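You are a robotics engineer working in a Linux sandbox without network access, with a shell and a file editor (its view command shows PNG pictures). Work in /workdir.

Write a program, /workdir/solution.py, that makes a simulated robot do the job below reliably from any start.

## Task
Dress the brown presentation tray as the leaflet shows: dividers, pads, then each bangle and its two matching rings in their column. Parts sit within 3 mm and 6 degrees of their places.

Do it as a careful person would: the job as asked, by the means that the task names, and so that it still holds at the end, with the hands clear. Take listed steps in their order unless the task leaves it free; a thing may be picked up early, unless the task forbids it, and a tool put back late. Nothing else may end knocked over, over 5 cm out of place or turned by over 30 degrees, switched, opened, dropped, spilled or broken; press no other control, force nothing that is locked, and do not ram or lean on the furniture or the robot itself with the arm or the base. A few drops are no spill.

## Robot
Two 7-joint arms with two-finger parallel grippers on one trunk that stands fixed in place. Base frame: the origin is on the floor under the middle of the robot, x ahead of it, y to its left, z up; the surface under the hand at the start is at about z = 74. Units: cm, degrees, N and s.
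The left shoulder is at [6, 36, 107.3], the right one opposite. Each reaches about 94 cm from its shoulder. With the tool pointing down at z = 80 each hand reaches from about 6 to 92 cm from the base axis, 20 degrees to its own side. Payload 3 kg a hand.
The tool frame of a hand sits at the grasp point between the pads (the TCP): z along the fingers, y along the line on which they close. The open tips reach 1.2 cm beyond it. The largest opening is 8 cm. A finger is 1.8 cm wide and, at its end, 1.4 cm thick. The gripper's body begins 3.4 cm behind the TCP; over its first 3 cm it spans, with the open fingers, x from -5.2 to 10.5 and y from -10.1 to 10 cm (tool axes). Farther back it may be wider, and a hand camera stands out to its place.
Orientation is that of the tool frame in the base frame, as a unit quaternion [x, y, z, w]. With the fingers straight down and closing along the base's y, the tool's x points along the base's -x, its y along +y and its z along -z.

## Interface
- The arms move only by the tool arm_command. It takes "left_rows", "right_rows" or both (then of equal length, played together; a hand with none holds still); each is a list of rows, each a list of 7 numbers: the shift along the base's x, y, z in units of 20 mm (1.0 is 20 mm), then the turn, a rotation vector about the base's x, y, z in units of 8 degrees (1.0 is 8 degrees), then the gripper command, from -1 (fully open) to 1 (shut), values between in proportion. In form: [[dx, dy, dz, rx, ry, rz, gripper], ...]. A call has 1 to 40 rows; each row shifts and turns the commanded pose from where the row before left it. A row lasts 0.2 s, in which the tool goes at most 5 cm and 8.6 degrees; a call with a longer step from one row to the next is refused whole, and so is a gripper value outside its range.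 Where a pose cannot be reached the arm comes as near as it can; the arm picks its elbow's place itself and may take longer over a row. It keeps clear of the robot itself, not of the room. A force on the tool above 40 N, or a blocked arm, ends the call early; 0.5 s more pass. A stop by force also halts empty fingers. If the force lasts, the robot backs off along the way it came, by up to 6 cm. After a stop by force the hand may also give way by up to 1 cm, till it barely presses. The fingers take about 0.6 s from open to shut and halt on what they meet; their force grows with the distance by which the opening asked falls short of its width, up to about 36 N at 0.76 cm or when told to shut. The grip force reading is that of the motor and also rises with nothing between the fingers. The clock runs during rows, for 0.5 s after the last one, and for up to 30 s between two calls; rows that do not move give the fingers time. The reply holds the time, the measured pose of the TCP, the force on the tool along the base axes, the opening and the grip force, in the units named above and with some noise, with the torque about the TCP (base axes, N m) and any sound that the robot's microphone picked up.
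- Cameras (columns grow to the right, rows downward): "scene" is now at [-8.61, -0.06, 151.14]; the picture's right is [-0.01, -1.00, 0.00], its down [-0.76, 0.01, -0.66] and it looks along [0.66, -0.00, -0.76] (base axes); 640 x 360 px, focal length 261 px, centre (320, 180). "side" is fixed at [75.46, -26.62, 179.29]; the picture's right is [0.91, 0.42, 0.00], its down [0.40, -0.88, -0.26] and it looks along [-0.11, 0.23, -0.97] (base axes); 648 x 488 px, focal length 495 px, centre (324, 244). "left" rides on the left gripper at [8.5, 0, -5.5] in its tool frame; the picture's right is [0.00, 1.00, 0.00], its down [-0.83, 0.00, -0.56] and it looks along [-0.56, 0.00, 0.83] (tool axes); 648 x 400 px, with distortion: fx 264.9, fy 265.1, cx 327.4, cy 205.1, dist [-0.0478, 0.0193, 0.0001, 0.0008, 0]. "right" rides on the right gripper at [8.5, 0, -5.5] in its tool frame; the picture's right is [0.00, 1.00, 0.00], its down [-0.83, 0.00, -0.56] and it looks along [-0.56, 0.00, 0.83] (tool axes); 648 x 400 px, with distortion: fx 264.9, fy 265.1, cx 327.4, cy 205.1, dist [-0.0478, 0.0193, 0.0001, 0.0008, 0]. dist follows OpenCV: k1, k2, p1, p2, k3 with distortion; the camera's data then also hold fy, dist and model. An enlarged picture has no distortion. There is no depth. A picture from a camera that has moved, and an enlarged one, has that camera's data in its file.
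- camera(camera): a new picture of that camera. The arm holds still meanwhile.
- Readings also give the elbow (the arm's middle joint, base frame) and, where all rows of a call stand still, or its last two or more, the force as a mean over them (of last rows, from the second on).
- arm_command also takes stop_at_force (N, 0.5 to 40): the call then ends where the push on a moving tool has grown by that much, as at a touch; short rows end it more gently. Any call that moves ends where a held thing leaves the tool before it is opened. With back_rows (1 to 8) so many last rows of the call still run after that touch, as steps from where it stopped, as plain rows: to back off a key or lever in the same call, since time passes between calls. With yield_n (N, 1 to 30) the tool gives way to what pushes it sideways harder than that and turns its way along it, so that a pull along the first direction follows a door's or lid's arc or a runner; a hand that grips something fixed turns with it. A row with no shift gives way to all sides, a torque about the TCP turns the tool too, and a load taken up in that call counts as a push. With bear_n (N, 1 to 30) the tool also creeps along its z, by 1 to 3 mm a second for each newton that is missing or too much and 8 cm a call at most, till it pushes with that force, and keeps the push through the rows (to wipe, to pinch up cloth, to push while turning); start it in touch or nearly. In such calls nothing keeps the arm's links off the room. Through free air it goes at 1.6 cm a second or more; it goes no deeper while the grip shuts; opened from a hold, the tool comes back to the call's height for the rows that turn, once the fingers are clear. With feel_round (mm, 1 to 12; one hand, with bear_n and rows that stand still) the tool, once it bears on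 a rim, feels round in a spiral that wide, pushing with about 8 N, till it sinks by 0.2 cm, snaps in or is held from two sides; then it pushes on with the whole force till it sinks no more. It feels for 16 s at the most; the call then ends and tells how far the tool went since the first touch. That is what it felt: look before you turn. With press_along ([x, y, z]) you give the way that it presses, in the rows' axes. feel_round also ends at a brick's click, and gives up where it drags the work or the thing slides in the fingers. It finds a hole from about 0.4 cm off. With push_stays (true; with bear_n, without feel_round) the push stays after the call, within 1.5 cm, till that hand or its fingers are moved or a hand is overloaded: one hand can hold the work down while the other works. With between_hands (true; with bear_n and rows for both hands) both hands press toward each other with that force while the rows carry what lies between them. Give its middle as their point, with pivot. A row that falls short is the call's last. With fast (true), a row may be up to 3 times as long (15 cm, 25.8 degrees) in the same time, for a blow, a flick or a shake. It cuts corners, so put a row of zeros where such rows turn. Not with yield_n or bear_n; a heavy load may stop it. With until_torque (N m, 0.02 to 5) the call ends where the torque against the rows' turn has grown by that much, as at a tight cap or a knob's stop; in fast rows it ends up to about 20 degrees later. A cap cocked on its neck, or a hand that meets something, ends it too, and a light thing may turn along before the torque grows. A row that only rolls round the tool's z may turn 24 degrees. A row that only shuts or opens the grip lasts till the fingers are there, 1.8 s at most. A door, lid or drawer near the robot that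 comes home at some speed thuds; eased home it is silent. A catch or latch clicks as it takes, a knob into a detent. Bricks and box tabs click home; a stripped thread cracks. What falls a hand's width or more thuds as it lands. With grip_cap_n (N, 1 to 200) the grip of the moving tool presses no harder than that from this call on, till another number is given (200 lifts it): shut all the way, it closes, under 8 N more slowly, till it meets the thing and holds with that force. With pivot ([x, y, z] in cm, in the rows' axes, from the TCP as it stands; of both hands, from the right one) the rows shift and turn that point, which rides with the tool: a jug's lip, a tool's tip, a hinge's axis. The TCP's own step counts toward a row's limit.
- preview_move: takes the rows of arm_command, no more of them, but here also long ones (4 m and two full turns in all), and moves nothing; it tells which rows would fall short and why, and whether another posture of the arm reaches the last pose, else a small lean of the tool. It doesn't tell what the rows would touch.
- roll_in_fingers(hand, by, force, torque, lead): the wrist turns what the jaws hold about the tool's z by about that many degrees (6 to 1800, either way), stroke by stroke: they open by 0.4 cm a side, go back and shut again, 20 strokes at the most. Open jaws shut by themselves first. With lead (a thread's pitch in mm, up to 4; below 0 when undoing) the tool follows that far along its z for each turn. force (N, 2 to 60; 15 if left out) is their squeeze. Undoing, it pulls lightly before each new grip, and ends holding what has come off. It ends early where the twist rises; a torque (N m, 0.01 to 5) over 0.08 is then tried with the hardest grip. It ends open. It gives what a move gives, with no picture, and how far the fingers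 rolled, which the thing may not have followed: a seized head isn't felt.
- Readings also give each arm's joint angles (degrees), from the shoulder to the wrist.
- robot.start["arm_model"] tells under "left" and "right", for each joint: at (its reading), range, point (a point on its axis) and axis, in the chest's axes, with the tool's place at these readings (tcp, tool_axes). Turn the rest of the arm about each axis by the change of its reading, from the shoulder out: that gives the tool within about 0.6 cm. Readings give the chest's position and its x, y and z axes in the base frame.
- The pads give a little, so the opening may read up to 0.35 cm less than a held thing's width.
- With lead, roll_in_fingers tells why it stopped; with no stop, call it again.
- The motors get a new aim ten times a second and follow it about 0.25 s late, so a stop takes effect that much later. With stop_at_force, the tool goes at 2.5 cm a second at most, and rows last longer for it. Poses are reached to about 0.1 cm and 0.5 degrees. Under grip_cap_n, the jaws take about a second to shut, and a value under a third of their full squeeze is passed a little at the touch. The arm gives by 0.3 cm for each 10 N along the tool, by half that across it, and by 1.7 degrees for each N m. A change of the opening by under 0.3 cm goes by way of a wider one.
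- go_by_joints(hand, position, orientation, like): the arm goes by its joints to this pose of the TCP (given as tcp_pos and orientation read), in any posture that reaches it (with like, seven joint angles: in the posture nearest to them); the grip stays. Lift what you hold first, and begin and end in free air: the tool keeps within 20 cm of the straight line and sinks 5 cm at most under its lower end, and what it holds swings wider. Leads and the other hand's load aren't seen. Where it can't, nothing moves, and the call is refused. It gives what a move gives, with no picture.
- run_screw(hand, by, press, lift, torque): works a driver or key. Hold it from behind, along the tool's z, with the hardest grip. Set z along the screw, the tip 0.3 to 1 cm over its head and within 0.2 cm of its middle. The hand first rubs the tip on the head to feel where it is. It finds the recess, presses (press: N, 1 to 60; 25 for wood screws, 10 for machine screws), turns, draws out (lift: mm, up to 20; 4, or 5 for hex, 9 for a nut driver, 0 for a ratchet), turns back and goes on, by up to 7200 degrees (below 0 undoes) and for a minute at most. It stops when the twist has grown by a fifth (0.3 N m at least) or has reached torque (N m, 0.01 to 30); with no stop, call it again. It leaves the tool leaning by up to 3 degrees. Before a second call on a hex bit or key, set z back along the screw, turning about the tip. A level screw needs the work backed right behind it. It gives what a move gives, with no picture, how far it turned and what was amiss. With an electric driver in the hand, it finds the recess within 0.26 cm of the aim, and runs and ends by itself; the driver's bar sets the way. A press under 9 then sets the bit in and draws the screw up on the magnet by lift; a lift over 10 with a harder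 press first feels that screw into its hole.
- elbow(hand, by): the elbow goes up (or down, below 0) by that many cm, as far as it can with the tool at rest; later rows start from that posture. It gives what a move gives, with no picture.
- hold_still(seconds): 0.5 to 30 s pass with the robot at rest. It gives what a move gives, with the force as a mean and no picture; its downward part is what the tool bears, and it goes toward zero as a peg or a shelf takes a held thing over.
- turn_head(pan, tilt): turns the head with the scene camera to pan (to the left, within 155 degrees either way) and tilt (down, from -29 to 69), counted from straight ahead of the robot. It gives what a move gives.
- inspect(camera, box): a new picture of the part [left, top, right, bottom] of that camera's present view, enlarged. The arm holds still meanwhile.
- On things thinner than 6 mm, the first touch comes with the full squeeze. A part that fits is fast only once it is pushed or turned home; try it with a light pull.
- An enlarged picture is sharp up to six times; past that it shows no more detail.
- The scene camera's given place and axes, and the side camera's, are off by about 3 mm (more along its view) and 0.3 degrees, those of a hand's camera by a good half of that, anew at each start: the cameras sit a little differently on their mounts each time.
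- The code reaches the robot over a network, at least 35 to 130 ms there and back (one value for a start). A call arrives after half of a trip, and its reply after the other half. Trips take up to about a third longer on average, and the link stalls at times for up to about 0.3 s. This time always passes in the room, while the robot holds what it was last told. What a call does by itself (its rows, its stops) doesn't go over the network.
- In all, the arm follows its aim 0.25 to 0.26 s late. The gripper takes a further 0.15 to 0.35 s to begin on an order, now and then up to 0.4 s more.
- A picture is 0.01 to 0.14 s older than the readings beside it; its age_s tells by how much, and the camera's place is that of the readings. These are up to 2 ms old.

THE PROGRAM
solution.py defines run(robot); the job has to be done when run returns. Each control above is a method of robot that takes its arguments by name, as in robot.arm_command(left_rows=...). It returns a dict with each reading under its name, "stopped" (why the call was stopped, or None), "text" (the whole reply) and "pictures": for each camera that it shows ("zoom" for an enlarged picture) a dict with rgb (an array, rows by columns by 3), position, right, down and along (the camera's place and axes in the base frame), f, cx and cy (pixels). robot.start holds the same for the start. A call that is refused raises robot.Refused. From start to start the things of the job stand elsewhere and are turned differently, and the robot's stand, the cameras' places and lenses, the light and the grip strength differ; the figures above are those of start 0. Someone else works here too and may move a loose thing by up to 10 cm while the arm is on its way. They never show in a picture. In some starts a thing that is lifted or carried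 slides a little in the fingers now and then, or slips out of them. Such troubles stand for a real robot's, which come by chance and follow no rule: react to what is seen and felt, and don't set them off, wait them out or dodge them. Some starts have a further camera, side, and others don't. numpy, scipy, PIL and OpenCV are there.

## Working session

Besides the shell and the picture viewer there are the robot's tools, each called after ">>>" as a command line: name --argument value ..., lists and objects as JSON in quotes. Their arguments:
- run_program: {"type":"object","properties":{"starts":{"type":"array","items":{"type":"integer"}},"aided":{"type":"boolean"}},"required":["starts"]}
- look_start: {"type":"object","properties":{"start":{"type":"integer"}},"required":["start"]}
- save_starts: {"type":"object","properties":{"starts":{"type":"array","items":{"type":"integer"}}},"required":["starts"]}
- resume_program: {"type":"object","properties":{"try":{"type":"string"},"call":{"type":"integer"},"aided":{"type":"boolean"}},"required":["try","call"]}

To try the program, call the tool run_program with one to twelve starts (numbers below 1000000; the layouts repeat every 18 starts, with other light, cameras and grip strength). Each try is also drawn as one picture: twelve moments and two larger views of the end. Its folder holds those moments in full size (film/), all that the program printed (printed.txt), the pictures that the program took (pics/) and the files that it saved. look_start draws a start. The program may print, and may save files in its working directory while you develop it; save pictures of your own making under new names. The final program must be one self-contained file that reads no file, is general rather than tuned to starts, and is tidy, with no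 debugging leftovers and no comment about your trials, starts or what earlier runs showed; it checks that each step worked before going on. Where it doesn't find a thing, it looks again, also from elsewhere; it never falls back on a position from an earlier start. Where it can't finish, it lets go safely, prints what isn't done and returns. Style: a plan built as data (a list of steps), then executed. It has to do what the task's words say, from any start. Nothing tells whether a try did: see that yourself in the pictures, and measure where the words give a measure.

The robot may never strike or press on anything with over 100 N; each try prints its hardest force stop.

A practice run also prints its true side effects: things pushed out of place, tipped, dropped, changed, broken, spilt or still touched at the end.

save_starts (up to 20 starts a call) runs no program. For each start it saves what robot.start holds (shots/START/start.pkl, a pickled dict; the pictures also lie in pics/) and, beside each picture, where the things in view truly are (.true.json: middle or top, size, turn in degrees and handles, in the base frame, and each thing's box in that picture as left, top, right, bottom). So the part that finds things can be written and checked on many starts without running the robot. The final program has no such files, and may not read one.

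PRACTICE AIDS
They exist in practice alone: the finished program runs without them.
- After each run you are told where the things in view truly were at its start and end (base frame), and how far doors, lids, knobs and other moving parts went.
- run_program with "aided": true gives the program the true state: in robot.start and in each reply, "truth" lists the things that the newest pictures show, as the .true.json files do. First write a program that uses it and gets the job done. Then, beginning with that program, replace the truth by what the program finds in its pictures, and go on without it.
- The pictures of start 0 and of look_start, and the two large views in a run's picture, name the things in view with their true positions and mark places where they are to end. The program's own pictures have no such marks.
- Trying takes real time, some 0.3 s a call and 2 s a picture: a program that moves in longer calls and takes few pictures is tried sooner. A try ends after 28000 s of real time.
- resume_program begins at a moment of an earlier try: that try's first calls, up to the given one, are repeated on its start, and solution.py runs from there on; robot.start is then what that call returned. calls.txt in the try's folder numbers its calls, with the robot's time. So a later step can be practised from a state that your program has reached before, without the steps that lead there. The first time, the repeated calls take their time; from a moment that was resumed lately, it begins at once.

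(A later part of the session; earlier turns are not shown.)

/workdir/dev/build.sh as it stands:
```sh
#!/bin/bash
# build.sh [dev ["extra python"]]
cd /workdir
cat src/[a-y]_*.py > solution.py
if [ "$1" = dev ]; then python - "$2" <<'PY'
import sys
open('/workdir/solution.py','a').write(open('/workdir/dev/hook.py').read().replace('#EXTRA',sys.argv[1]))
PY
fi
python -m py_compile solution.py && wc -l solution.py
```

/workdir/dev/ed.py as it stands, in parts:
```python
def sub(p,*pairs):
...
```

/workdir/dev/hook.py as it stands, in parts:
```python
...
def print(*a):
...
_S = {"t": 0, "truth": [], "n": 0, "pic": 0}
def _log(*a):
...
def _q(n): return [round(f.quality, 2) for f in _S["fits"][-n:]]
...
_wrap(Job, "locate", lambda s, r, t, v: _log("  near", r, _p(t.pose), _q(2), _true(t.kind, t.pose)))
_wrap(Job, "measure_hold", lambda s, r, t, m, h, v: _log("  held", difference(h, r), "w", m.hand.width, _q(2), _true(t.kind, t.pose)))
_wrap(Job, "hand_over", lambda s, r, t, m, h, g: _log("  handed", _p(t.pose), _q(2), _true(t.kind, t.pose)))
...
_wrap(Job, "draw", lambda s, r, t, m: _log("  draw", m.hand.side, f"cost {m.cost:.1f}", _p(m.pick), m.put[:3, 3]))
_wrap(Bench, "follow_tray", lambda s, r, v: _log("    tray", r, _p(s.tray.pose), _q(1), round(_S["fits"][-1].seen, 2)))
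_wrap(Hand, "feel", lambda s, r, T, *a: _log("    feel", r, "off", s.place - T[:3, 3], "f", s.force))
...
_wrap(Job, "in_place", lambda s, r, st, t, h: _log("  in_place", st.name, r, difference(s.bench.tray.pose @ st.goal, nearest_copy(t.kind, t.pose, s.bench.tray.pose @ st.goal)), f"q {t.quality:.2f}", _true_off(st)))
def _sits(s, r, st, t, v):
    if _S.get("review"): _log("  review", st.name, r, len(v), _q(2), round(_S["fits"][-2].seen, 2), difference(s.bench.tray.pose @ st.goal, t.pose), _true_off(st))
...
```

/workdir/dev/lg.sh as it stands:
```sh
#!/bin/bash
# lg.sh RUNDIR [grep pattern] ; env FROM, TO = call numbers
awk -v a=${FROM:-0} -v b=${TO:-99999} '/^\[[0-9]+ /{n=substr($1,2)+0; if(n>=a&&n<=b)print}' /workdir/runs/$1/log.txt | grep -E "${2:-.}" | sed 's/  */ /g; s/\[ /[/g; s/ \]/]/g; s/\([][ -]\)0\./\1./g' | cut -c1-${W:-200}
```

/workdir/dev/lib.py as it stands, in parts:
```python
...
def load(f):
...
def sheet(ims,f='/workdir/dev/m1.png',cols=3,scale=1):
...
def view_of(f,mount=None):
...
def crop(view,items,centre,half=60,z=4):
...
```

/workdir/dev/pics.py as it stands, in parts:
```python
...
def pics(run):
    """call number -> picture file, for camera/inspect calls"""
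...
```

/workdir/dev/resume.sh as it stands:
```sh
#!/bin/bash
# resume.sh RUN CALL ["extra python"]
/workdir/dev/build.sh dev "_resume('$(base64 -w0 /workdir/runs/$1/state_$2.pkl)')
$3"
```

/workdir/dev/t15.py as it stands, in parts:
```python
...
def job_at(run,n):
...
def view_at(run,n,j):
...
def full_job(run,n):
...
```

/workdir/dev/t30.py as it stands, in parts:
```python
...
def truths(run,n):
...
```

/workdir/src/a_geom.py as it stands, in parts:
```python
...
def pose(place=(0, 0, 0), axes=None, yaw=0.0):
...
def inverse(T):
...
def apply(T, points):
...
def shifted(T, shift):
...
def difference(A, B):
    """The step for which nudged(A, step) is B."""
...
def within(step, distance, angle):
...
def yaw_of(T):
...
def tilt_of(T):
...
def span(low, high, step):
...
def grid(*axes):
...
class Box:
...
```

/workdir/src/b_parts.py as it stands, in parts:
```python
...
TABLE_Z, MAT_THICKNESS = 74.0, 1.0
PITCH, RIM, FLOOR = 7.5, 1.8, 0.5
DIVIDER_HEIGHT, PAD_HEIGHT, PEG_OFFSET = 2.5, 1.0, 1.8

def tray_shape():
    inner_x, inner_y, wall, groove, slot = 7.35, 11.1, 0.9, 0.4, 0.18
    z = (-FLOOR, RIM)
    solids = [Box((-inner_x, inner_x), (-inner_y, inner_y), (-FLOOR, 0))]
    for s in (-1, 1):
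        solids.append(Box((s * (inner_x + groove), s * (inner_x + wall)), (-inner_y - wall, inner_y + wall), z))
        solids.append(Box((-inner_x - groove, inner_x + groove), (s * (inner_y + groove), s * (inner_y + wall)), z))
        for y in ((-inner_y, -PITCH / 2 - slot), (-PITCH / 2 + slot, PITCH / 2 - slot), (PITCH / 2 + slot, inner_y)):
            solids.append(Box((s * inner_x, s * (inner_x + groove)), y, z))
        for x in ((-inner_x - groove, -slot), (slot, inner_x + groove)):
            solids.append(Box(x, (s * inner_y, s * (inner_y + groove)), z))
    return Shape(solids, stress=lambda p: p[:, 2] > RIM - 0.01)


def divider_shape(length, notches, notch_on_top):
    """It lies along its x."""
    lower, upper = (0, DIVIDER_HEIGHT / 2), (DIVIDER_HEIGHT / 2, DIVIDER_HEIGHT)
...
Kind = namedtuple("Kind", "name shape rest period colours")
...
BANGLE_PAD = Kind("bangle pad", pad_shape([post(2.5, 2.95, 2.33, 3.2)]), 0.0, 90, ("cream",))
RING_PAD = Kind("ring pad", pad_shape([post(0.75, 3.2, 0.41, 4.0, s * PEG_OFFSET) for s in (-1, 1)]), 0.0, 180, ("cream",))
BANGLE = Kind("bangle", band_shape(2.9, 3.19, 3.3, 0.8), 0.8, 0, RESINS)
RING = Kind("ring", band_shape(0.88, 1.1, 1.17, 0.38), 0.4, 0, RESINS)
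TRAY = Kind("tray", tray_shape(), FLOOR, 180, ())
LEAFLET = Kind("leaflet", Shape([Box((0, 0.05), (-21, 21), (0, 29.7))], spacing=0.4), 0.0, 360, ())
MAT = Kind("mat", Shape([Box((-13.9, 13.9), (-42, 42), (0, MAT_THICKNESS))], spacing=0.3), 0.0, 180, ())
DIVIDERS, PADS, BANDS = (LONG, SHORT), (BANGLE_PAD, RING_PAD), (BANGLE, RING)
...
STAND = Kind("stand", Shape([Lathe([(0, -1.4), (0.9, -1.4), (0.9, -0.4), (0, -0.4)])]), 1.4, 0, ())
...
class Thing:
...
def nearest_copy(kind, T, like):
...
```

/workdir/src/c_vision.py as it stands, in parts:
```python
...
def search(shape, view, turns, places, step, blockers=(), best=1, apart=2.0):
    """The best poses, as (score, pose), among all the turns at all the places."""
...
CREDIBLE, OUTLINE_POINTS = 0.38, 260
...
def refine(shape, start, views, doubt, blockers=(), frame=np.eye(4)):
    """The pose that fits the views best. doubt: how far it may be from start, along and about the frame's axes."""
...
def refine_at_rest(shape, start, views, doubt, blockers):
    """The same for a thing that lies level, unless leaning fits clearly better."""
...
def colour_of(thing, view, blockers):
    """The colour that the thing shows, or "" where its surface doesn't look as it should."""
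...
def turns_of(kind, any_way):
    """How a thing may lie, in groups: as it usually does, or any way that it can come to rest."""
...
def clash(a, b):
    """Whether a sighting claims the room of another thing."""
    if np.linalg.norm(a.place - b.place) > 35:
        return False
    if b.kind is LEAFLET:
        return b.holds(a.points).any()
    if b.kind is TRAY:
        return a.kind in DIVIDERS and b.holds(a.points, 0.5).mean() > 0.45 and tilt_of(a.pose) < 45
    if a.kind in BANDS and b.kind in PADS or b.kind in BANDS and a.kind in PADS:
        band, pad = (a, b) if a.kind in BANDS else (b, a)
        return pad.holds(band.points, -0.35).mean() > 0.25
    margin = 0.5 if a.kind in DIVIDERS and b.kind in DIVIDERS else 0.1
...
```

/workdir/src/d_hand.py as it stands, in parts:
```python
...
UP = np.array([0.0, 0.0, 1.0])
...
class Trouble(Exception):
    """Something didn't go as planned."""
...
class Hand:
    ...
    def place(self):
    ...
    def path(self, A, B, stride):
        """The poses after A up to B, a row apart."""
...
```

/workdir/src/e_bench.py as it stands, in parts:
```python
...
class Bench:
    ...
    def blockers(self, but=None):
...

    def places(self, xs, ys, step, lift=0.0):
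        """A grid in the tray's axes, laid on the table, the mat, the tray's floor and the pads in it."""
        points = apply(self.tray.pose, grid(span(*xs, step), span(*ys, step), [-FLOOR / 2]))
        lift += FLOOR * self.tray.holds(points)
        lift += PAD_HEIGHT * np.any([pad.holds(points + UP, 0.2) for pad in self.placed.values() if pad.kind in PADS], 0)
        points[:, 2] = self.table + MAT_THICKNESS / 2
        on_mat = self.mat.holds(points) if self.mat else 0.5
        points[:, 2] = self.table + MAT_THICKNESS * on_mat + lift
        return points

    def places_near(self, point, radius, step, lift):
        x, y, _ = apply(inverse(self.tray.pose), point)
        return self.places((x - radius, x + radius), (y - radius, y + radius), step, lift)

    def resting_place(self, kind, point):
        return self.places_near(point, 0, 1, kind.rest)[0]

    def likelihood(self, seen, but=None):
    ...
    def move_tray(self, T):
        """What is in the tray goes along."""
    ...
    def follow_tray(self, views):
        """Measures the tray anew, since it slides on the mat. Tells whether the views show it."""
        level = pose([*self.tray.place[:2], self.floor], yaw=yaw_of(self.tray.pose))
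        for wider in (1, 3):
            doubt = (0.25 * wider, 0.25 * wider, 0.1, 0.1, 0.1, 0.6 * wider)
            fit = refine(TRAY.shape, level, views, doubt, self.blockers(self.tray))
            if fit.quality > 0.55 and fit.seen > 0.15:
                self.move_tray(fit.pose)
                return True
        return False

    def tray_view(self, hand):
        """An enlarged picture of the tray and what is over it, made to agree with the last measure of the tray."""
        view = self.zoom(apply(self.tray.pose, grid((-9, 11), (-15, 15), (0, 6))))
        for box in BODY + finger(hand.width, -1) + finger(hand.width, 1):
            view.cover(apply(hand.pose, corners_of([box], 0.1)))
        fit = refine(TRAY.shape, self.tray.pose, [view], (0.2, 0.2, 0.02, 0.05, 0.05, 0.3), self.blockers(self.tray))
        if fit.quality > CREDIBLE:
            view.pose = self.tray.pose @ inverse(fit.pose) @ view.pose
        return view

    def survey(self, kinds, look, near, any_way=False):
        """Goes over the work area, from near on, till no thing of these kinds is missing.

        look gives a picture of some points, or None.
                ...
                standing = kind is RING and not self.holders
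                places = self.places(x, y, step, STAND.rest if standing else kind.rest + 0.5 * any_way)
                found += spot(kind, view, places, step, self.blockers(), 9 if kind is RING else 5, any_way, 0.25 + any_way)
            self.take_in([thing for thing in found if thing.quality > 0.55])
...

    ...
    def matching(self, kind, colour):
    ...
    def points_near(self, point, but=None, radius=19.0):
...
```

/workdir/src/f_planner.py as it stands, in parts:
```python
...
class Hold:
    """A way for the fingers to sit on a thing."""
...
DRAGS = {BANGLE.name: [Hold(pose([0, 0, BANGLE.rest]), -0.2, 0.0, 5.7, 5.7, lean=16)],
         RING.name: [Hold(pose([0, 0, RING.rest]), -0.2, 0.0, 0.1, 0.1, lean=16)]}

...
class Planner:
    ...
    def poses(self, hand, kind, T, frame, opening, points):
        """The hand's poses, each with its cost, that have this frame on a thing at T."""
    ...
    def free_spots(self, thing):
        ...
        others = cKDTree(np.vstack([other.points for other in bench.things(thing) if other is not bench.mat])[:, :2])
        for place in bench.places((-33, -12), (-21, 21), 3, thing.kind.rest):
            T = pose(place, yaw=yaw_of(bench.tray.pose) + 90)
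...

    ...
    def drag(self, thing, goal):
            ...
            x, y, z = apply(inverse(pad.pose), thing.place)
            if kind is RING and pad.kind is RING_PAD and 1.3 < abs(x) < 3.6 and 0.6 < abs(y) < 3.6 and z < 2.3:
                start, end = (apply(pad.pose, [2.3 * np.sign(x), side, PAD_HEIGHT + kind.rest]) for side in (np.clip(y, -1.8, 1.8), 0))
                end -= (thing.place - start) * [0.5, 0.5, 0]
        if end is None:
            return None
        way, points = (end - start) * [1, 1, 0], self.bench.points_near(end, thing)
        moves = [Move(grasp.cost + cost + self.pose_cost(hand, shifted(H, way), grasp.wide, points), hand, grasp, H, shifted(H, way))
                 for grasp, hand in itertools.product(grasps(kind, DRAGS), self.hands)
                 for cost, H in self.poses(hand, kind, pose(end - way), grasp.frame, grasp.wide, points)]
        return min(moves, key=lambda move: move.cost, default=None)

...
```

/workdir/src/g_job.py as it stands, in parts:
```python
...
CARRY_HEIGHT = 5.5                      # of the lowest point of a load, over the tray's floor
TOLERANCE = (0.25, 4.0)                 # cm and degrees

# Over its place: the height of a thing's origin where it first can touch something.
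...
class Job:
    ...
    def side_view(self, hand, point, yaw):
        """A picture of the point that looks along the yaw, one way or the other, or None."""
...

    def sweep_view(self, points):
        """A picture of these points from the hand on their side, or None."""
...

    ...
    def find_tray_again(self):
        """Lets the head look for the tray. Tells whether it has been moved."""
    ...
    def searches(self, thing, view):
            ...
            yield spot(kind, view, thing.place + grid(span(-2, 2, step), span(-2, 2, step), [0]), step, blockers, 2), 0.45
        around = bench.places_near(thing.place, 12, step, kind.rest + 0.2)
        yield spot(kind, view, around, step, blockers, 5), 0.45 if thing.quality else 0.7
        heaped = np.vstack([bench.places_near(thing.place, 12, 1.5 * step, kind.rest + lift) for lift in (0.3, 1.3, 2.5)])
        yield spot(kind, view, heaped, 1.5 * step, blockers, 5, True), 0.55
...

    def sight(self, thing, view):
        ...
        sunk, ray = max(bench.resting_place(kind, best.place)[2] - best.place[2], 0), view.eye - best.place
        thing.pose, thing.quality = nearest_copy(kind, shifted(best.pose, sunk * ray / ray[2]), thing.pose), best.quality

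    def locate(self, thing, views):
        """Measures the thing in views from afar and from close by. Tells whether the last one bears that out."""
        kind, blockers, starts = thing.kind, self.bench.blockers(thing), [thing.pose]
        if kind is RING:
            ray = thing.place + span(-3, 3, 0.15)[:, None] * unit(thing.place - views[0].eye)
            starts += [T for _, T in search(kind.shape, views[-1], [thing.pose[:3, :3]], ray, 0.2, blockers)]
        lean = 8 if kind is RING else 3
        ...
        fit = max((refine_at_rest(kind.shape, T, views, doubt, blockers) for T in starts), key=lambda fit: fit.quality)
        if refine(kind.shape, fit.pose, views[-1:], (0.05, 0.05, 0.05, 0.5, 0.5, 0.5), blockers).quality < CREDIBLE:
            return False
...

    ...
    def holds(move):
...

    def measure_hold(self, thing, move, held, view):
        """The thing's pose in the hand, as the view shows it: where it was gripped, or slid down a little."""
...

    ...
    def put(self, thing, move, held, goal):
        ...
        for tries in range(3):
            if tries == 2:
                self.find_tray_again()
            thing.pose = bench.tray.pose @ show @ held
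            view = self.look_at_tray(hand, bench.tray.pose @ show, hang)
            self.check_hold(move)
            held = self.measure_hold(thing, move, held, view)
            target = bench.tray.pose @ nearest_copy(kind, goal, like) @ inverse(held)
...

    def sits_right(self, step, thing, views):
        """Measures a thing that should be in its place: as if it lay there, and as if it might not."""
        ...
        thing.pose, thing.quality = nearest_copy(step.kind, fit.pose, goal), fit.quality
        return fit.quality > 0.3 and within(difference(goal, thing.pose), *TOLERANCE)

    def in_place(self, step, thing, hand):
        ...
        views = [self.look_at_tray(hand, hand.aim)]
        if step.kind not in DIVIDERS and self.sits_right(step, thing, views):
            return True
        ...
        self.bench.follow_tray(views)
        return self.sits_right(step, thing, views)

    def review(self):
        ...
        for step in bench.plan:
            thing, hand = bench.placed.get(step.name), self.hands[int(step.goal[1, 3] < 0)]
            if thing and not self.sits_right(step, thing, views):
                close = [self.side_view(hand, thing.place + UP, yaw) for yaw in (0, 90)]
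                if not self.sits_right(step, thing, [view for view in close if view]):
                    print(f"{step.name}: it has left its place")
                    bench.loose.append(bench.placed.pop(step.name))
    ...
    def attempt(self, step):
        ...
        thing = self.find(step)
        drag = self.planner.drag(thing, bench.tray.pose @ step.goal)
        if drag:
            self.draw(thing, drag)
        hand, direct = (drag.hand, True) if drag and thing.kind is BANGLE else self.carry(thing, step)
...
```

View /workdir/dev/m1.png

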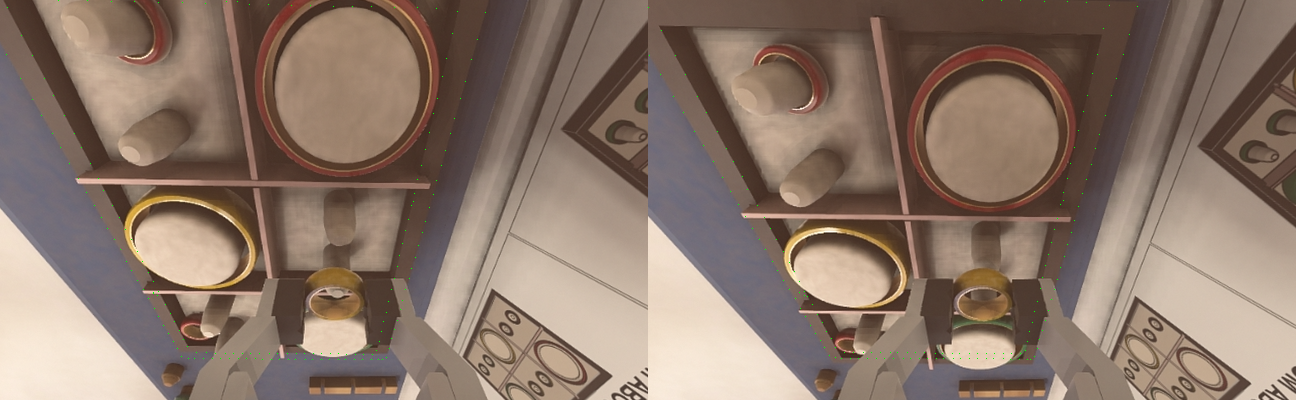

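```bash
cd /workdir/dev && cat ed.py && python - <<'E'
from ed import sub
sub('src/b_parts.py','''def tray_shape():''','''def tray_shape(divided=False):''',
'''            solids.append(Box(x, (s * inner_y, s * (inner_y + groove)), z))
''','''            solids.append(Box(x, (s * inner_y, s * (inner_y + groove)), z))
        if divided:
            solids.append(Box((-7.675, 7.675), (s * PITCH / 2 - 0.15, s * PITCH / 2 + 0.15), (0, DIVIDER_HEIGHT)))
    if divided:
        solids.append(Box((-0.15, 0.15), (-11.425, 11.425), (0, DIVIDER_HEIGHT)))
''','''LEAFLET = Kind(''','''DIVIDED_TRAY = tray_shape(divided=True)
LEAFLET = Kind(''')
E
cat > t35.py <<'E'
from t30 import *
from multiprocessing import Pool
def one(a):
    run,n,logged=a
    j=job_at(run,n); b=j.bench
    if sum(t.kind in DIVIDERS for t in b.placed.values())<3: return None
    try: v=view_at(run,n,j)
    except KeyError: return None
    if v.width!=648: return None
    tr=[t for t in truths(run,n) if 'divider' in t['name'] and abs(t['centre'][2]-76.75)<.12]
    L=[t for t in tr if 'long' in t['name']]; S=[t for t in tr if 'short' in t['name']]
    if not L or len(S)<2: return None
    c=np.array([L[0]['centre'][0],(S[0]['centre'][1]+S[1]['centre'][1])/2]); out=[]
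    for off in ((0,0),(0,.9),(.9,0),(0,-.9),(-.9,0),(.5,.5),(0,2)):
        b.move_tray(pose([*(logged[:2]+off),b.floor],yaw=logged[3]+(np.random.randn() if any(off) else 0))); r=[]; T0=b.tray.pose; bl=[t for t in b.blockers(b.tray) if t.kind not in DIVIDERS]
        for wider in (1,3):
            doubt=(0.25*wider,0.25*wider,0.1,0.1,0.1,0.6*wider)
            f=refine(DIVIDED_TRAY,T0,[v],doubt,bl); r.append((f.quality,np.linalg.norm(f.pose[:2,3]-c),f.seen,*(f.pose[:2,3]-c),*(logged[:2]-c)))
        out.append(r)
    return run,n,out
jobs=[]
for run in ('016_start15','016_start4','015_start11','015_start12','016_start3'):
    for l in open(f'/workdir/runs/{run}/log.txt'):
        m=re.match(r'\[(\d+) \d+s\]     tray True \[(.*?)\] yaw (\S+)',l)
        if m: jobs.append((run,int(m[1]),np.r_[np.array(m[2].split(),float),float(m[3])]))
with Pool(os.cpu_count()) as p: R=[r for r in p.map(one,jobs) if r]
pickle.dump(R,open('t35.pkl','wb'))
A=np.array([r[2] for r in R])
for th in (0.0,.02,.04,.06):
    w=A[:,:,1,0]>A[:,:,0,0]+th; e=np.where(w,A[:,:,1,1],A[:,:,0,1]); q=np.where(w,A[:,:,1,0],A[:,:,0,0]); print(th,(e>.4).sum(0),((e>.4)&(q>.5)).sum(0),len(A))
print('q right',np.percentile(q[e<.4],[0,1,5,50]),'q wrong',np.percentile(q[e>.4],[50,90,99,100]))
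ok=A[:,0,0,1]<.4; print('err new',A[ok,0,0,3:5].mean(0),A[ok,0,0,3:5].std(0),'old',A[ok,0,0,5:7].mean(0),A[ok,0,0,5:7].std(0))
E
time python t35.py
```

```text
def sub(p,*pairs):
    p='/workdir/'+p; s=open(p).read()
    for a,b in zip(pairs[::2],pairs[1::2]):
        assert s.count(a)==1,(p,a,s.count(a))
        s=s.replace(a,b)
    open(p,'w').write(s)
0.0 [  0   1   4   6   6  10 150] [ 0  0  0  0  0  2 34] 166
0.02 [  0   2   4   6   6  10 150] [ 0  0  0  0  0  2 34] 166
0.04 [  0   2   4   6   6  10 150] [ 0  0  0  0  0  2 32] 166
0.06 [  0   2   5   7   6  10 150] [ 0  0  0  0  0  2 31] 166
q right [0.36 0.39 0.44 0.69] q wrong [0.42 0.54 0.64 0.69]
err new [-0.05  0.01] [0.06 0.07] old [-0.05  0.  ] [0.06 0.12]
real	1m20.090s
user	2m17.605s
sys	0m1.879s
```

```bash
cd /workdir/dev && cat > t36.py <<'E'
from t30 import *
ims=[]
P=pics('016_start15'); print([ (n,os.path.basename(P[n])) for n in P if 570<n<586])
print([t for t in truths('016_start15',577) if 'yellow resin ring' in t['name']])
for n in [n for n in P if 570<n<578]:
    j=job_at('016_start15',n); v=view_at('016_start15',n,j); 
    try: ims.append(crop(v,[],(69.4,.4,77.6),50,4))
    except Exception as e: print(e)
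P=pics('016_start3')
for m in (326,397):
  print([(t['name'],t['centre'],t.get('tilt')) for t in truths('016_start3',m) if 'ring' in t['name'] and 'pad' not in t['name'] and t['centre'][2]>76.95])
  for n in [n for n in P if m-5<n<=m][:1]:
    j=job_at('016_start3',n); v=view_at('016_start3',n,j)
    c=[t['centre'] for t in truths('016_start3',m) if 'ring' in t['name'] and 'pad' not in t['name'] and t['centre'][2]>76.95]
    ims.append(crop(v,[],c[0] if c else j.bench.tray.place,50,4))
sheet(ims,cols=3)
E
python t36.py; cd ..; FROM=315 TO=460 W=130 dev/lg.sh 016_start3 "STEP|TROUBLE|draw|DROP|near|sight|survey|in_place" | head -40
```

```text
[(575, '630_right.png'), (576, '631_zoom.png'), (577, '632_zoom.png'), (579, '634_zoom.png'), (580, '635_zoom.png'), (581, '636_zoom.png'), (582, '637_zoom.png'), (583, '638_zoom.png'), (584, '639_zoom.png')]
[{'name': 'yellow resin ring', 'centre': [69.4, 0.4, 77.6], 'size': [2.4, 2.4, 0.8], 'yaw': -142.0, 'tilt': 90, 'foot_top_z': [76.0, 79.3]}, {'name': 'yellow resin ring', 'centre': [72.1, 7.0, 76.9], 'size': [2.4, 2.4, 0.8], 'yaw': -77.0, 'tilt': 0, 'foot_top_z': [76.5, 77.3]}]
[('red resin ring', [62.6, 0.4, 79.1], 0)]
[('red resin ring', [62.6, 0.4, 79.1], 0)]
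[319 568s] FORCED DROP row 9 [62.54 .17 81.47]
[322 573s] TROUBLE forced drop 
[322 573s] STEP left red ring cpu 100
[326 575s] TROUBLE it isn't where it was 
[326 575s] STEP left red ring cpu 103
[330 582s] sight [55.48 -28.56 76.25] yaw -.1 tilt .1 q .58 est-true [-.02 -.06 -.15]
[332 586s] near True [55.44 -28.57 76.3] yaw -.1 tilt .2 [.62, .65] est-true [-.06 -.07 -.1]
[346 610s] in_place left red ring True [-.09 -. . .01 . -.] q .71 TRUE [-.21 -.01 .]
[346 610s] STEP right red ring cpu 105
[353 615s] survey 4 yr 61,-24 .66; yr 56,-19 .63; gr 56,-24 .51; gr 61,-29 .43
[373 650s] survey 4 yr 61,-24 .66; yr 56,-19 .63; gr 56,-24 .51; gr 61,-29 .43
[380 654s] survey 5 yr 61,-24 .66; yr 56,-19 .63; gr 56,-24 .51; gr 61,-29 .43; rr 63,9 .38
[385 670s] sight [63.23 9.35 77.61] yaw -.0 tilt 10.8 q .36 est-true [-.27 -.25 .71]
[388 680s] near True [63.43 9.62 77.07] yaw .0 tilt 10.8 [.49, .41] est-true [-.07 .02 .17]
[391 696s] near False [63.43 9.62 77.07] yaw .0 tilt 10.8 [.0, .0] est-true [-.07 .02 .17]
[397 713s] TROUBLE it isn't where it was 
[397 713s] STEP right red ring cpu 160
[405 721s] survey 4 yr 61,-24 .66; yr 56,-19 .63; gr 56,-24 .51; gr 61,-29 .43
[424 753s] survey 4 yr 61,-24 .66; yr 56,-19 .63; gr 56,-24 .51; gr 61,-29 .43
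[431 756s] survey 5 yr 61,-24 .66; yr 56,-19 .63; gr 56,-24 .51; gr 61,-29 .43; rr 63,9 .40
[435 774s] sight [62.42 .47 79.38] yaw -.0 tilt 18.3 q .71 est-true [-.18 .07 .28]
[438 782s] near True [62.47 .46 79.21] yaw -.0 tilt .1 [.68, .73] est-true [-.13 .06 .11]
[441 787s] near True [62.5 .45 79.18] yaw -.0 tilt .1 [.58, .49] est-true [-.1 .05 .08]
[453 806s] in_place right red ring True [.02 .05 -. -.01 .01 .] q .77 TRUE [-.05 .09 .]
[453 806s] STEP left yellow ring cpu 191
[459 816s] sight [55.49 -18.56 76.23] yaw -.1 tilt .0 q .69 est-true [-.01 -.06 -.17]
```

View /workdir/dev/m1.png

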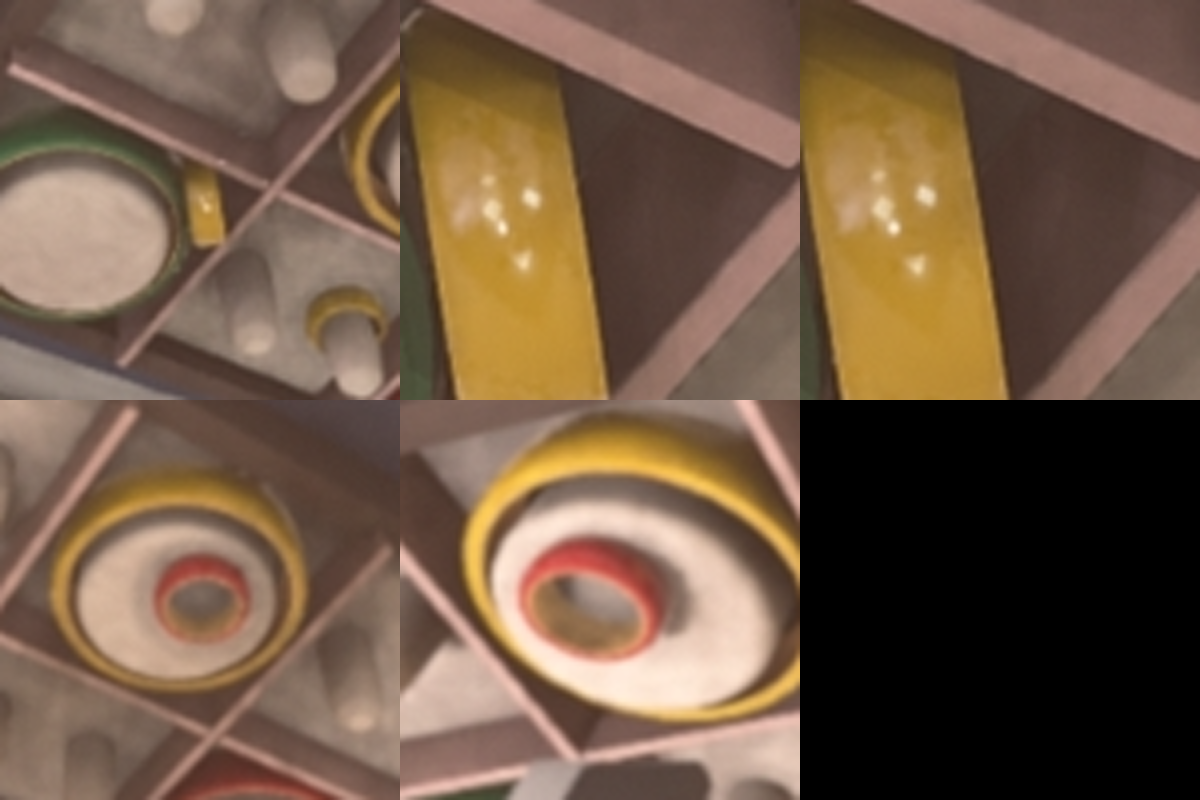

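```bash
cd /workdir/dev && cat > t37.py <<'E'
from t30 import *
class Rob:
    def __init__(s,run,ns): s.fs=[pics(run)[n] for n in ns]
    def inspect(s,**k): return {'pictures':{'zoom':load(s.fs.pop(0))}}
for run,n,col,c in (('016_start3',326,'red',(62.6,.4,79.1)),('016_start15',575,'yellow',(69.4,.4,77.6))):
    P=pics(run); n=max(k for k in P if k<=n and 'zoom' not in P[k]); print(run,n)
    j=full_job(run,n); b=j.bench; v=view_at(run,n,j); th=min(b.matching(RING,col),key=lambda t:t.quality); print(th.place,th.quality)
    bl=b.blockers(th)
    heaped=np.vstack([b.places_near(th.place,12,.3,.4+l) for l in (.3,1.3,2.5)]); near=heaped[np.linalg.norm(heaped[:,:2]-c[:2],axis=1)<3]
    for vv in [v]+[view_of(P[k],j.mounts[os.path.basename(P[n])[:-4].split('_')[1]]) for k in (n+1,) if k in P and 'zoom' in P[k]]:
     for turns in turns_of(RING,True):
      for s,T in search(RING.shape,vv,turns,near,.3,bl,3,1.17):
        f=refine_at_rest(RING.shape,T,[vv],(.6,.6,.8,8,8,4),bl); t=Thing(RING,f.pose)
        print(round(s,2),f.pose[:3,3],round(tilt_of(f.pose)),round(f.quality,2),round(f.seen,2),[o.kind.name for o in bl if clash(t,o)],colour_of(t,vv,bl))
     print()
E
python t37.py
```

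```text
016_start3 325
[62.45 -1.29 76.81] 0
0.68 [62.2  -0.08 78.16] 23 0.97 0.06 ['bangle pad'] 
0.67 [62.76  0.2  77.11] 0 0.0 0.0 ['bangle pad'] 
0.66 [63.1   1.   78.29] 23 0.47 0.13 ['bangle pad'] 

0.7 [63.67  0.79 77.11] 0 0.0 0.0 ['bangle pad'] 
0.65 [62.17  0.09 79.56] 0 0.6 0.48 [] red
0.65 [62.96  0.34 78.13] 21 0.9 0.05 ['bangle pad'] red

016_start15 575
[68.03 -4.12 76.85] 0
0.39 [71.22  2.71 77.06] 0 0.43 0.17 [] 
0.36 [69.63  1.25 79.2 ] 0 0.23 0.47 [] 
0.36 [70.36  1.87 78.19] 0 0.27 0.4 [] 
0.54 [72.09 -0.15 79.3 ] 55 0.54 0.25 [] 
0.54 [70.22 -0.02 77.17] 90 0.0 0.0 ['bangle'] 
0.53 [71.79  0.79 78.08] 58 0.81 0.14 ['short divider', 'bangle'] 

0.3 [69.58  0.89 76.62] 0 0.22 0.05 ['short divider', 'bangle'] 
0.29 [67.76 -0.28 79.09] 0 0.2 0.47 [] 
0.28 [68.88  0.15 78.36] 0 0.23 0.4 [] 
0.6 [69.73  0.68 77.17] 88 0.97 0.07 [] yellow
0.57 [69.03  0.1  78.12] 88 0.78 0.19 [] yellow
0.56 [69.02 -2.06 77.15] 50 0.0 0.0 ['bangle'] green
```

```bash
cd /workdir && for r in runs/015_* runs/016_*; do r=$(basename $r); W=160 dev/lg.sh $r "in_place .* bangle (True|False)" | sed -E 's/^\[[0-9]+ [0-9]+s\] in_place //; s/ bangle//; s/(\[[^ ]+ [^ ]+ [^ ]+) [^]]*\] q/\1] q/' | tr '\n' ';' | cut -c1-420; echo; done; for r in runs/015_* runs/016_*; do r=$(basename $r); W=150 dev/lg.sh $r "review .* False" | cut -d']' -f2- ; done | head -30
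```

```text
red True [.01 .02 -.] q .62 TRUE [.05 .05 .];yellow True [-.06 .16 .] q .73 TRUE [-.05 .2 .];green True [.06 -.08 -.03] q .66 TRUE [.15 -.1 .];

red True [-.04 -.03 -.04] q .65 TRUE [-.15 .05 .];yellow True [-.07 -.1 -.04] q .77 TRUE [-.05 -.05 .];green True [-.01 . -.03] q .55 TRUE [-.05 .05 .];

red True [.02 . -.04] q .59 TRUE [-.05 -.05 .];yellow True [.03 .02 -.02] q .76 TRUE [-.05 .05 .];green True [-.02 .05 -.03] q .60 TRUE [-.15 .05 .];

red True [.07 .03 -.04] q .64 TRUE [-.05 .1 .];yellow True [.05 .03 -.01] q .80 TRUE [.05 -. .];green True [.01 -.03 -.] q .49 TRUE [.05 -.1 .];

red True [-.04 .03 -.03] q .69 TRUE [-.05 .05 .];yellow True [-.05 .05 -.01] q .82 TRUE [-.15 .05 .];green True [-.07 . -.12] q .72 TRUE [-.15 -.05 .];

red False [.31 .21 -.02] q .65 TRUE [.35 .25 .];red True [.11 .07 -.04] q .74 TRUE [.15 .05 .];yellow True [-.07 . .01] q .84 TRUE [-.05 -.05 .];green True [.05 -.22 .02] q .61 TRUE [.15 -.35 .];

red False [.27 -.04 -.02] q .65 TRUE [.12 -.08 .];red True [.07 -.08 -.04] q .65 TRUE [-.08 -.08 .];yellow False [.25 -.04 .01] q .81 TRUE [.15 -.12 .];yellow True [.1 -.03 -.02] q .82 TRUE [.05 -.12 .];green True [.17 -.11 -.05] q .66 TRUE [.08 -.19 .];

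red False [.22 .18 -.01] q .59 TRUE [.22 .22 .];red True [.12 -.01 -.03] q .68 TRUE [.12 .12 .];yellow False [-.31 -.04 -.01] q .79 TRUE [-.25 -.02 .];yellow True [-.12 -.03 -.01] q .81 TRUE [-.05 -.02 .];green True [.22 .08 .] q .63 TRUE [.38 .11 .];

red False [-.27 -.03 -.01] q .58 TRUE [-.34 -.01 .];red True [-.02 -.01 -.03] q .59 TRUE [-.18 .02 .];yellow False [.04 .27 .01] q .67 TRUE [-.05 .28 .];yellow True [.05 .07 .] q .79 TRUE [-.05 .08 .];green False [.22 .15 -.01] q .54 TRUE [.28 .11 .];green True [.09 .05 -.] q .56 TRUE [.18 .01 .];

red False [.22 -.27 -.] q .61 TRUE [.22 -.33 .];red True [.14 -.18 -.05] q .61 TRUE [.12 -.23 .];yellow False [-.26 .11 .] q .74 TRUE [-.35 .13 .];yellow True [-.12 .09 -.] q .84 TRUE [-.15 .03 .];green False [.03 .3 .] q .54 TRUE [.08 .26 .];green True [.04 .18 -.02] q .59 TRUE [-.02 .16 .];

 review red bangle False 2 [.44, .61] .56 [.32 .06 -.54 .22 -.19 -.] TRUE [-.15 .05 .]
 review red bangle False 2 [.52, .57] .44 [-.28 -.14 . .04 -.09 -.] TRUE [.02 .02 .]
 review green bangle False 2 [.48, .53] .43 [-.35 .12 . -.04 -.03 .] TRUE [.08 .11 .]
 review right yellow ring False 2 [.45, .72] .15 [-.33 -.08 .39 -.59 -3.14 .] TRUE [-.02 -.08 .]
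 review left short divider False 2 [.46, .73] .53 [-.26 .08 .44 .19 -.25 -.] TRUE [.03 . -.05]
 review left short divider False 2 [.7, .77] .74 [-.17 .17 .17 . .13 -.05] TRUE [.03 . -.05]
 review left ring pad False 2 [.41, .61] .51 [-.38 -.08 .53 -.96 .83 .56] TRUE [-.08 -.01 -.04]
```

```bash
cd /workdir/dev && python - <<'E'
import re,glob,collections,numpy as np
D=collections.defaultdict(list)
for f in glob.glob('/workdir/runs/01[3-6]_*/log.txt'):
    st=''
    for l in open(f):
        m=re.search(r'STEP (.*) cpu',l)
        if m: st=m[1]
        m=re.search(r'held .* w \S+ \[(\S+), (\S+)\]',l)
        if m:
            k='divider' if 'divider' in st else ' '.join(st.split()[1:]) if 'pad' in st else ' '.join(st.split()[-2:])
            D[k].append(max(float(m[1]),float(m[2])))
for k,v in D.items(): print(k,len(v),np.sort(v)[:5],np.median(v))
E
python - <<'E'
from ed import sub
sub('src/e_bench.py',
'''    def places(self, xs, ys, step, lift=0.0):
        """A grid in the tray's axes, laid on the table, the mat, the tray's floor and the pads in it."""
        points = apply(self.tray.pose, grid(span(*xs, step), span(*ys, step), [-FLOOR / 2]))
        lift += FLOOR * self.tray.holds(points)
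        lift += PAD_HEIGHT * np.any([pad.holds(points + UP, 0.2) for pad in self.placed.values() if pad.kind in PADS], 0)
        points[:, 2] = self.table + MAT_THICKNESS / 2
        on_mat = self.mat.holds(points) if self.mat else 0.5
        points[:, 2] = self.table + MAT_THICKNESS * on_mat + lift
        return points

    def places_near(self, point, radius, step, lift):
        x, y, _ = apply(inverse(self.tray.pose), point)
        return self.places((x - radius, x + radius), (y - radius, y + radius), step, lift)

    def resting_place(self, kind, point):
        return self.places_near(point, 0, 1, kind.rest)[0]
''','''    def places(self, kind, xs, ys, step, lift=0.0):
        """A grid in the tray's axes, at the heights at which a thing rests on the table, the mat, the tray or a pad."""
        points = apply(self.tray.pose, grid(span(*xs, step), span(*ys, step), [-FLOOR / 2]))
        lift += kind.rest + FLOOR * self.tray.holds(points)
        for pad in self.placed.values():
            if pad.kind in PADS:
                lift += PAD_HEIGHT * pad.holds(points + UP, 0.2)
            if pad.kind is BANGLE_PAD and kind is RING:
                lift += (pad.kind.shape.high[2] - PAD_HEIGHT) * pad.holds(points + 2 * UP)
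        points[:, 2] = self.table + MAT_THICKNESS / 2
        on_mat = self.mat.holds(points) if self.mat else 0.5
        points[:, 2] = self.table + MAT_THICKNESS * on_mat + lift
        return points

    def places_near(self, kind, point, radius, step, lift=0.0):
        x, y, _ = apply(inverse(self.tray.pose), point)
        return self.places(kind, (x - radius, x + radius), (y - radius, y + radius), step, lift)

    def resting_place(self, kind, point):
        return self.places_near(kind, point, 0, 1)[0]

    def is_in_tray(self, thing):
        return (np.abs(apply(inverse(self.tray.pose), thing.place)) < TRAY.shape.high + [1, 1, 3]).all()
''',
'''                places = self.places(x, y, step, STAND.rest if standing else kind.rest + 0.5 * any_way)
''','''                places = self.places(kind, x, y, step, STAND.rest - kind.rest if standing else 0.5 * any_way)
''',
'''        level = pose([*self.tray.place[:2], self.floor], yaw=yaw_of(self.tray.pose))
        for wider in (1, 3):
            doubt = (0.25 * wider, 0.25 * wider, 0.1, 0.1, 0.1, 0.6 * wider)
            fit = refine(TRAY.shape, level, views, doubt, self.blockers(self.tray))
            if fit.quality > 0.55 and fit.seen > 0.15:
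                self.move_tray(fit.pose)
                return True
        return False
''','''        level = pose([*self.tray.place[:2], self.floor], yaw=yaw_of(self.tray.pose))
        shape, blockers = TRAY.shape, self.blockers(self.tray)
        dividers = [thing for thing in self.placed.values() if thing.kind in DIVIDERS]
        if len(dividers) == 3:
            shape, blockers = DIVIDED_TRAY, [thing for thing in blockers if thing not in dividers]
        best, score = None, 0.53
        for wider in (1, 3, 6):
            fit = refine(shape, level, views, (0.25 * wider, 0.25 * wider, 0.1, 0.1, 0.1, 0.6 * wider), blockers)
            if fit.quality > score + 0.02 and fit.seen > 0.15:
                best, score = fit, fit.quality
        if best:
            self.move_tray(best.pose)
        return bool(best)
''')
sub('src/f_planner.py',
'''bench.places((-33, -12), (-21, 21), 3, thing.kind.rest)''','''bench.places(thing.kind, (-33, -12), (-21, 21), 3)''',
'''Hold(pose([0, 0, RING.rest]), -0.2, 0.0, 0.1, 0.1, lean=16)''','''Hold(pose([0, 0, RING.rest]), 0.1, 0.0, 0.1, 0.1, lean=16)''',
'''pad.kind is RING_PAD and 1.3 < abs(x) < 3.6 and 0.6 < abs(y) < 3.6 and z < 2.3:
                start, end = (apply(pad.pose, [2.3 * np.sign(x), side, PAD_HEIGHT + kind.rest]) for side in (np.clip(y, -1.8, 1.8), 0))
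''','''pad.kind is RING_PAD and 1.3 < abs(x) < 3.6 and 0.5 < abs(y) < 3.6 and z < 2.3:
                start, end = (apply(pad.pose, [2.2 * np.sign(x), side, PAD_HEIGHT + kind.rest]) for side in (np.clip(y, -1.8, 1.8), 0))
''',
'''        way, points = (end - start) * [1, 1, 0], self.bench.points_near(end, thing)
''','''        way, points = (end - start) * [1, 1, 0], self.bench.points_near(end, thing)
        lying = pose(end - way, yaw=yaw_of(goal))
''','''self.poses(hand, kind, pose(end - way), grasp.frame''','''self.poses(hand, kind, lying, grasp.frame''')
sub('src/c_vision.py','''    if b.kind is LEAFLET:
        return b.holds(a.points).any()
''','''    if a.kind is b.kind is RING:
        return np.linalg.norm(a.place - b.place) < 1.6
    if b.kind is LEAFLET:
        return b.holds(a.points).any()
''')
sub('src/g_job.py',
'''TOLERANCE = (0.25, 4.0)                 # cm and degrees
''','',
'''bench.places_near(thing.place, 12, step, kind.rest + 0.2)''','''bench.places_near(kind, thing.place, 12, step, 0.2)''',
'''bench.places_near(thing.place, 12, 1.5 * step, kind.rest + lift)''','''bench.places_near(kind, thing.place, 12, 1.5 * step, lift)''',
'''        thing.pose, thing.quality = nearest_copy(kind, shifted(best.pose, sunk * ray / ray[2]), thing.pose), best.quality
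''','''        thing.pose, thing.quality = nearest_copy(kind, shifted(best.pose, sunk * ray / ray[2]), thing.pose), best.quality
        if bench.is_in_tray(thing):
            bench.follow_tray([view])
''',
'''        kind, blockers, starts = thing.kind, self.bench.blockers(thing), [thing.pose]
        if kind is RING:''','''        kind, blockers, starts = thing.kind, self.bench.blockers(thing), [thing.pose]
        if self.bench.is_in_tray(thing):
            self.bench.follow_tray(views)
        if kind is RING:''',
'''        if refine(kind.shape, fit.pose, views[-1:]''','''        rest = self.bench.resting_place(kind, fit.pose[:3, 3])
        if kind is RING and -0.35 < fit.pose[2, 3] - rest[2] < 0.1 and tilt_of(fit.pose) < 15:
            fit = refine(kind.shape, pose(rest), views, (0.2, 0.2, 0.05, 0.4, 0.4, 2), blockers)
        if refine(kind.shape, fit.pose, views[-1:]''',
'''            if tries == 2:
                self.find_tray_again()
''','''            if tries == 1:
                self.find_tray_again()
''',
'''    def sits_right(self, step, thing, views):''','''    def sits_right(self, step, thing, views, slack):''',
'''within(difference(goal, thing.pose), *TOLERANCE)''','''within(difference(goal, thing.pose), (0.2 if step.kind is BANGLE else 0.3) + slack, 4)''',
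'''DIVIDERS and self.sits_right(step, thing, views):''','''DIVIDERS and self.sits_right(step, thing, views, -0.05):''',
'''        return self.sits_right(step, thing, views)
''','''        return self.sits_right(step, thing, views, 0)
''',
'''            if thing and not self.sits_right(step, thing, views):
                close = [self.side_view(hand, thing.place + UP, yaw) for yaw in (0, 90)]
                if not self.sits_right(step, thing, [view for view in close if view]):
''','''            if thing and not self.sits_right(step, thing, views, 0.1):
                if not self.sits_right(step, thing, self.close_views(apply(bench.tray.pose, step.goal[:3, 3]) + UP), 0.1):
''',
'''            thing, hand = bench.placed.get(step.name), self.hands[int(step.goal[1, 3] < 0)]
''','''            thing = bench.placed.get(step.name)
''',
'''    def sweep_view(self, points):''','''    def close_views(self, point):
        """Two pictures, at right angles, of a point in the tray, which is measured anew by them."""
        hand = min(self.hands, key=lambda hand: abs(hand.shoulder[1] - point[1]))
        views = [view for view in (self.side_view(hand, point, yaw) for yaw in (0, 90)) if view]
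        self.bench.follow_tray(views)
        return views

    def sweep_view(self, points):''',
'''        drag = self.planner.drag(thing, bench.tray.pose @ step.goal)
        if drag:
''','''        if thing.kind is RING and bench.is_in_tray(thing):
            self.locate(thing, self.close_views(thing.place))
        drag = self.planner.drag(thing, bench.tray.pose @ step.goal)
        if drag:
''')
sub('dev/hook.py','def _sits(s, r, st, t, v):','def _sits(s, r, st, t, v, sl):','_q(1), round(_S["fits"][-1].seen, 2)))','_q(3), round(_S["fits"][-3].seen, 2)))')
E
grep -n "places(\|places_near(" ../src/*.py
```

```text
divider 44 [0.69 0.7  0.71 0.72 0.72] 0.775
bangle pad 31 [0.61 0.62 0.63 0.63 0.63] 0.68
ring pad 30 [0.54 0.54 0.55 0.55 0.56] 0.62
red bangle 10 [0.61 0.63 0.64 0.65 0.66] 0.66
yellow bangle 10 [0.63 0.64 0.69 0.69 0.71] 0.715
green bangle 10 [0.57 0.62 0.62 0.63 0.63] 0.65
red ring 15 [0.46 0.49 0.5  0.51 0.51] 0.54
yellow ring 16 [0.28 0.31 0.45 0.47 0.5 ] 0.565
green ring 11 [0.45 0.49 0.53 0.54 0.59] 0.63
../src/e_bench.py:29:    def places(self, kind, xs, ys, step, lift=0.0):
../src/e_bench.py:43:    def places_near(self, kind, point, radius, step, lift=0.0):
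../src/e_bench.py:45:        return self.places(kind, (x - radius, x + radius), (y - radius, y + radius), step, lift)
../src/e_bench.py:48:        return self.places_near(kind, point, 0, 1)[0]
../src/e_bench.py:153:                places = self.places(kind, x, y, step, STAND.rest - kind.rest if standing else 0.5 * any_way)
../src/f_planner.py:114:        for place in bench.places(thing.kind, (-33, -12), (-21, 21), 3):
../src/g_job.py:153:        around = bench.places_near(kind, thing.place, 12, step, 0.2)
../src/g_job.py:155:        heaped = np.vstack([bench.places_near(kind, thing.place, 12, 1.5 * step, lift) for lift in (0.3, 1.3, 2.5)])
```

```bash
cd /workdir/dev && python - <<'E'
from ed import sub
sub('src/e_bench.py','''                best, score = fit, fit.quality
        if best:''','''                best, score = fit, fit.quality
            if score > 0.7:
                break
        if best:''')
sub('src/g_job.py','''        if fit.quality > CREDIBLE:
            thing.pose = nearest_copy(kind, fit.pose, thing.pose)
        return inverse(hand.pose) @ thing.pose
''','''        if fit.quality > CREDIBLE:
            thing.pose = nearest_copy(kind, fit.pose, thing.pose)
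        elif doubtful:
            raise Trouble("it has turned in the fingers")
        return inverse(hand.pose) @ thing.pose
''','def measure_hold(self, thing, move, held, view):','def measure_hold(self, thing, move, held, view, doubtful):',
'held = self.measure_hold(thing, move, held, view)','held = self.measure_hold(thing, move, held, view, doubtful=tries > 0)')
sub('dev/hook.py','lambda s, r, t, m, h, v: _log("  held"','lambda s, r, t, m, h, v, **k: _log("  held"','_q(3), round(_S["fits"][-3].seen, 2)))','_q(2), round(_S["fits"][-1].seen, 2)))')
E
cd ..; FROM=305 TO=340 W=130 dev/lg.sh 016_start2 "STEP|TROUBLE|DROP|sight"; ls runs/016_start2/state_3[0-4]*; ls runs/016_start15/state_3[3-5]*; dev/resume.sh 016_start2 $(ls runs/016_start2/state_33* | head -1 | sed 's/.*_//; s/.pkl//') 'DEV["stop"]=lambda name,v,t: "yellow ring" in name; DEV["troubles"]=3'
```

```text
[305 548s] TROUBLE forced drop 
[305 548s] STEP left red ring cpu 88
[309 556s] sight [57.03 -1.05 77.2] yaw -91.0 tilt .0 q .56 est-true [-.17 -.05 .3] TILT 180 z 76.9
[323 585s] sight [57.23 -1.38 77.1] yaw -91.0 tilt 5.8 q .56 est-true [.03 .22 .2] TILT 180 z 76.9
[333 613s] TROUBLE the fingers met something on the way down 
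[333 613s] STEP left red ring cpu 110
runs/016_start2/state_305.pkl
runs/016_start2/state_333.pkl
runs/016_start15/state_331.pkl
runs/016_start15/state_352.pkl
1913 solution.py
```

```bash
cd /workdir; dev/resume.sh 016_start2 305 'DEV["stop"]=lambda name,v,t: "yellow ring" in name; DEV["troubles"]=3'
```

```text
1913 solution.py
```

>>> resume_program --try "016_start2" --call 305 --aided true

```text
start 2: the program ran to its end; ended at 796 s after 104 calls; force stops 0; side effects: none; picture: runs/017_start2/film.png
truly, at the start (base frame, cm): long divider middle [71.9, -22.5, 76.5], turned -90.0 degrees; short divider middle [65.5, -22.5, 76.5], turned -90.0 degrees; short divider middle [68.7, -22.5, 76.5], turned -90.0 degrees; bangle pad middle [41.1, 41.1, 75.6], turned -165.0 degrees; red resin bangle middle [63.9, 22.2, 75.8], turned -2.0 degrees; ring pad middle [56.5, 44.4, 77.0], turned -169.0 degrees; yellow resin ring middle [55.5, -18.5, 76.4], turned -90.0 degrees; yellow resin ring middle [50.5, -13.5, 76.4], turned -90.0 degrees; bangle pad middle [79.4, 37.0, 75.6], turned 108.0 degrees; green resin bangle middle [67.1, 44.6, 75.8], turned 38.0 degrees; ring pad middle [60.0, 33.1, 77.0], turned -90.0 degrees; red resin ring middle [50.5, -23.5, 76.4], turned -90.0 degrees; red resin ring middle [55.5, -13.5, 76.4], turned -90.0 degrees; bangle pad middle [42.2, 26.1, 75.6], turned 176.0 degrees; yellow resin bangle middle [69.3, 33.5, 75.8], turned -90.0 degrees; ring pad middle [42.4, 10.1, 76.5], turned -108.0 degrees
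truly, at the end (base frame, cm): long divider middle [63.9, 8.9, 76.8], turned -94.0 degrees; short divider middle [65.4, -22.5, 76.5], turned -90.0 degrees; short divider middle [63.6, 5.1, 76.7], turned 176.0 degrees; bangle pad middle [41.1, 41.1, 75.6], turned -165.0 degrees; red resin bangle middle [64.4, 24.2, 75.8], turned 5.0 degrees; ring pad middle [56.5, 44.4, 77.0], turned -169.0 degrees; yellow resin ring middle [55.4, -18.5, 76.4], turned -90.0 degrees; yellow resin ring middle [50.4, -13.5, 76.4], turned -90.0 degrees; bangle pad middle [60.6, 12.0, 78.3], turned 86.0 degrees; green resin bangle middle [67.1, 44.6, 75.8], turned 38.0 degrees; ring pad middle [60.0, 33.1, 77.0], turned -90.0 degrees; red resin ring middle [60.9, 18.5, 75.9], turned -64.0 degrees; red resin ring middle [58.9, 3.6, 75.9], turned -93.0 degrees; bangle pad middle [68.7, 15.9, 78.0], turned 176.0 degrees; yellow resin bangle middle [69.3, 33.5, 75.8], turned -90.0 degrees; ring pad middle [42.3, 10.1, 76.5], turned -107.0 degrees
```

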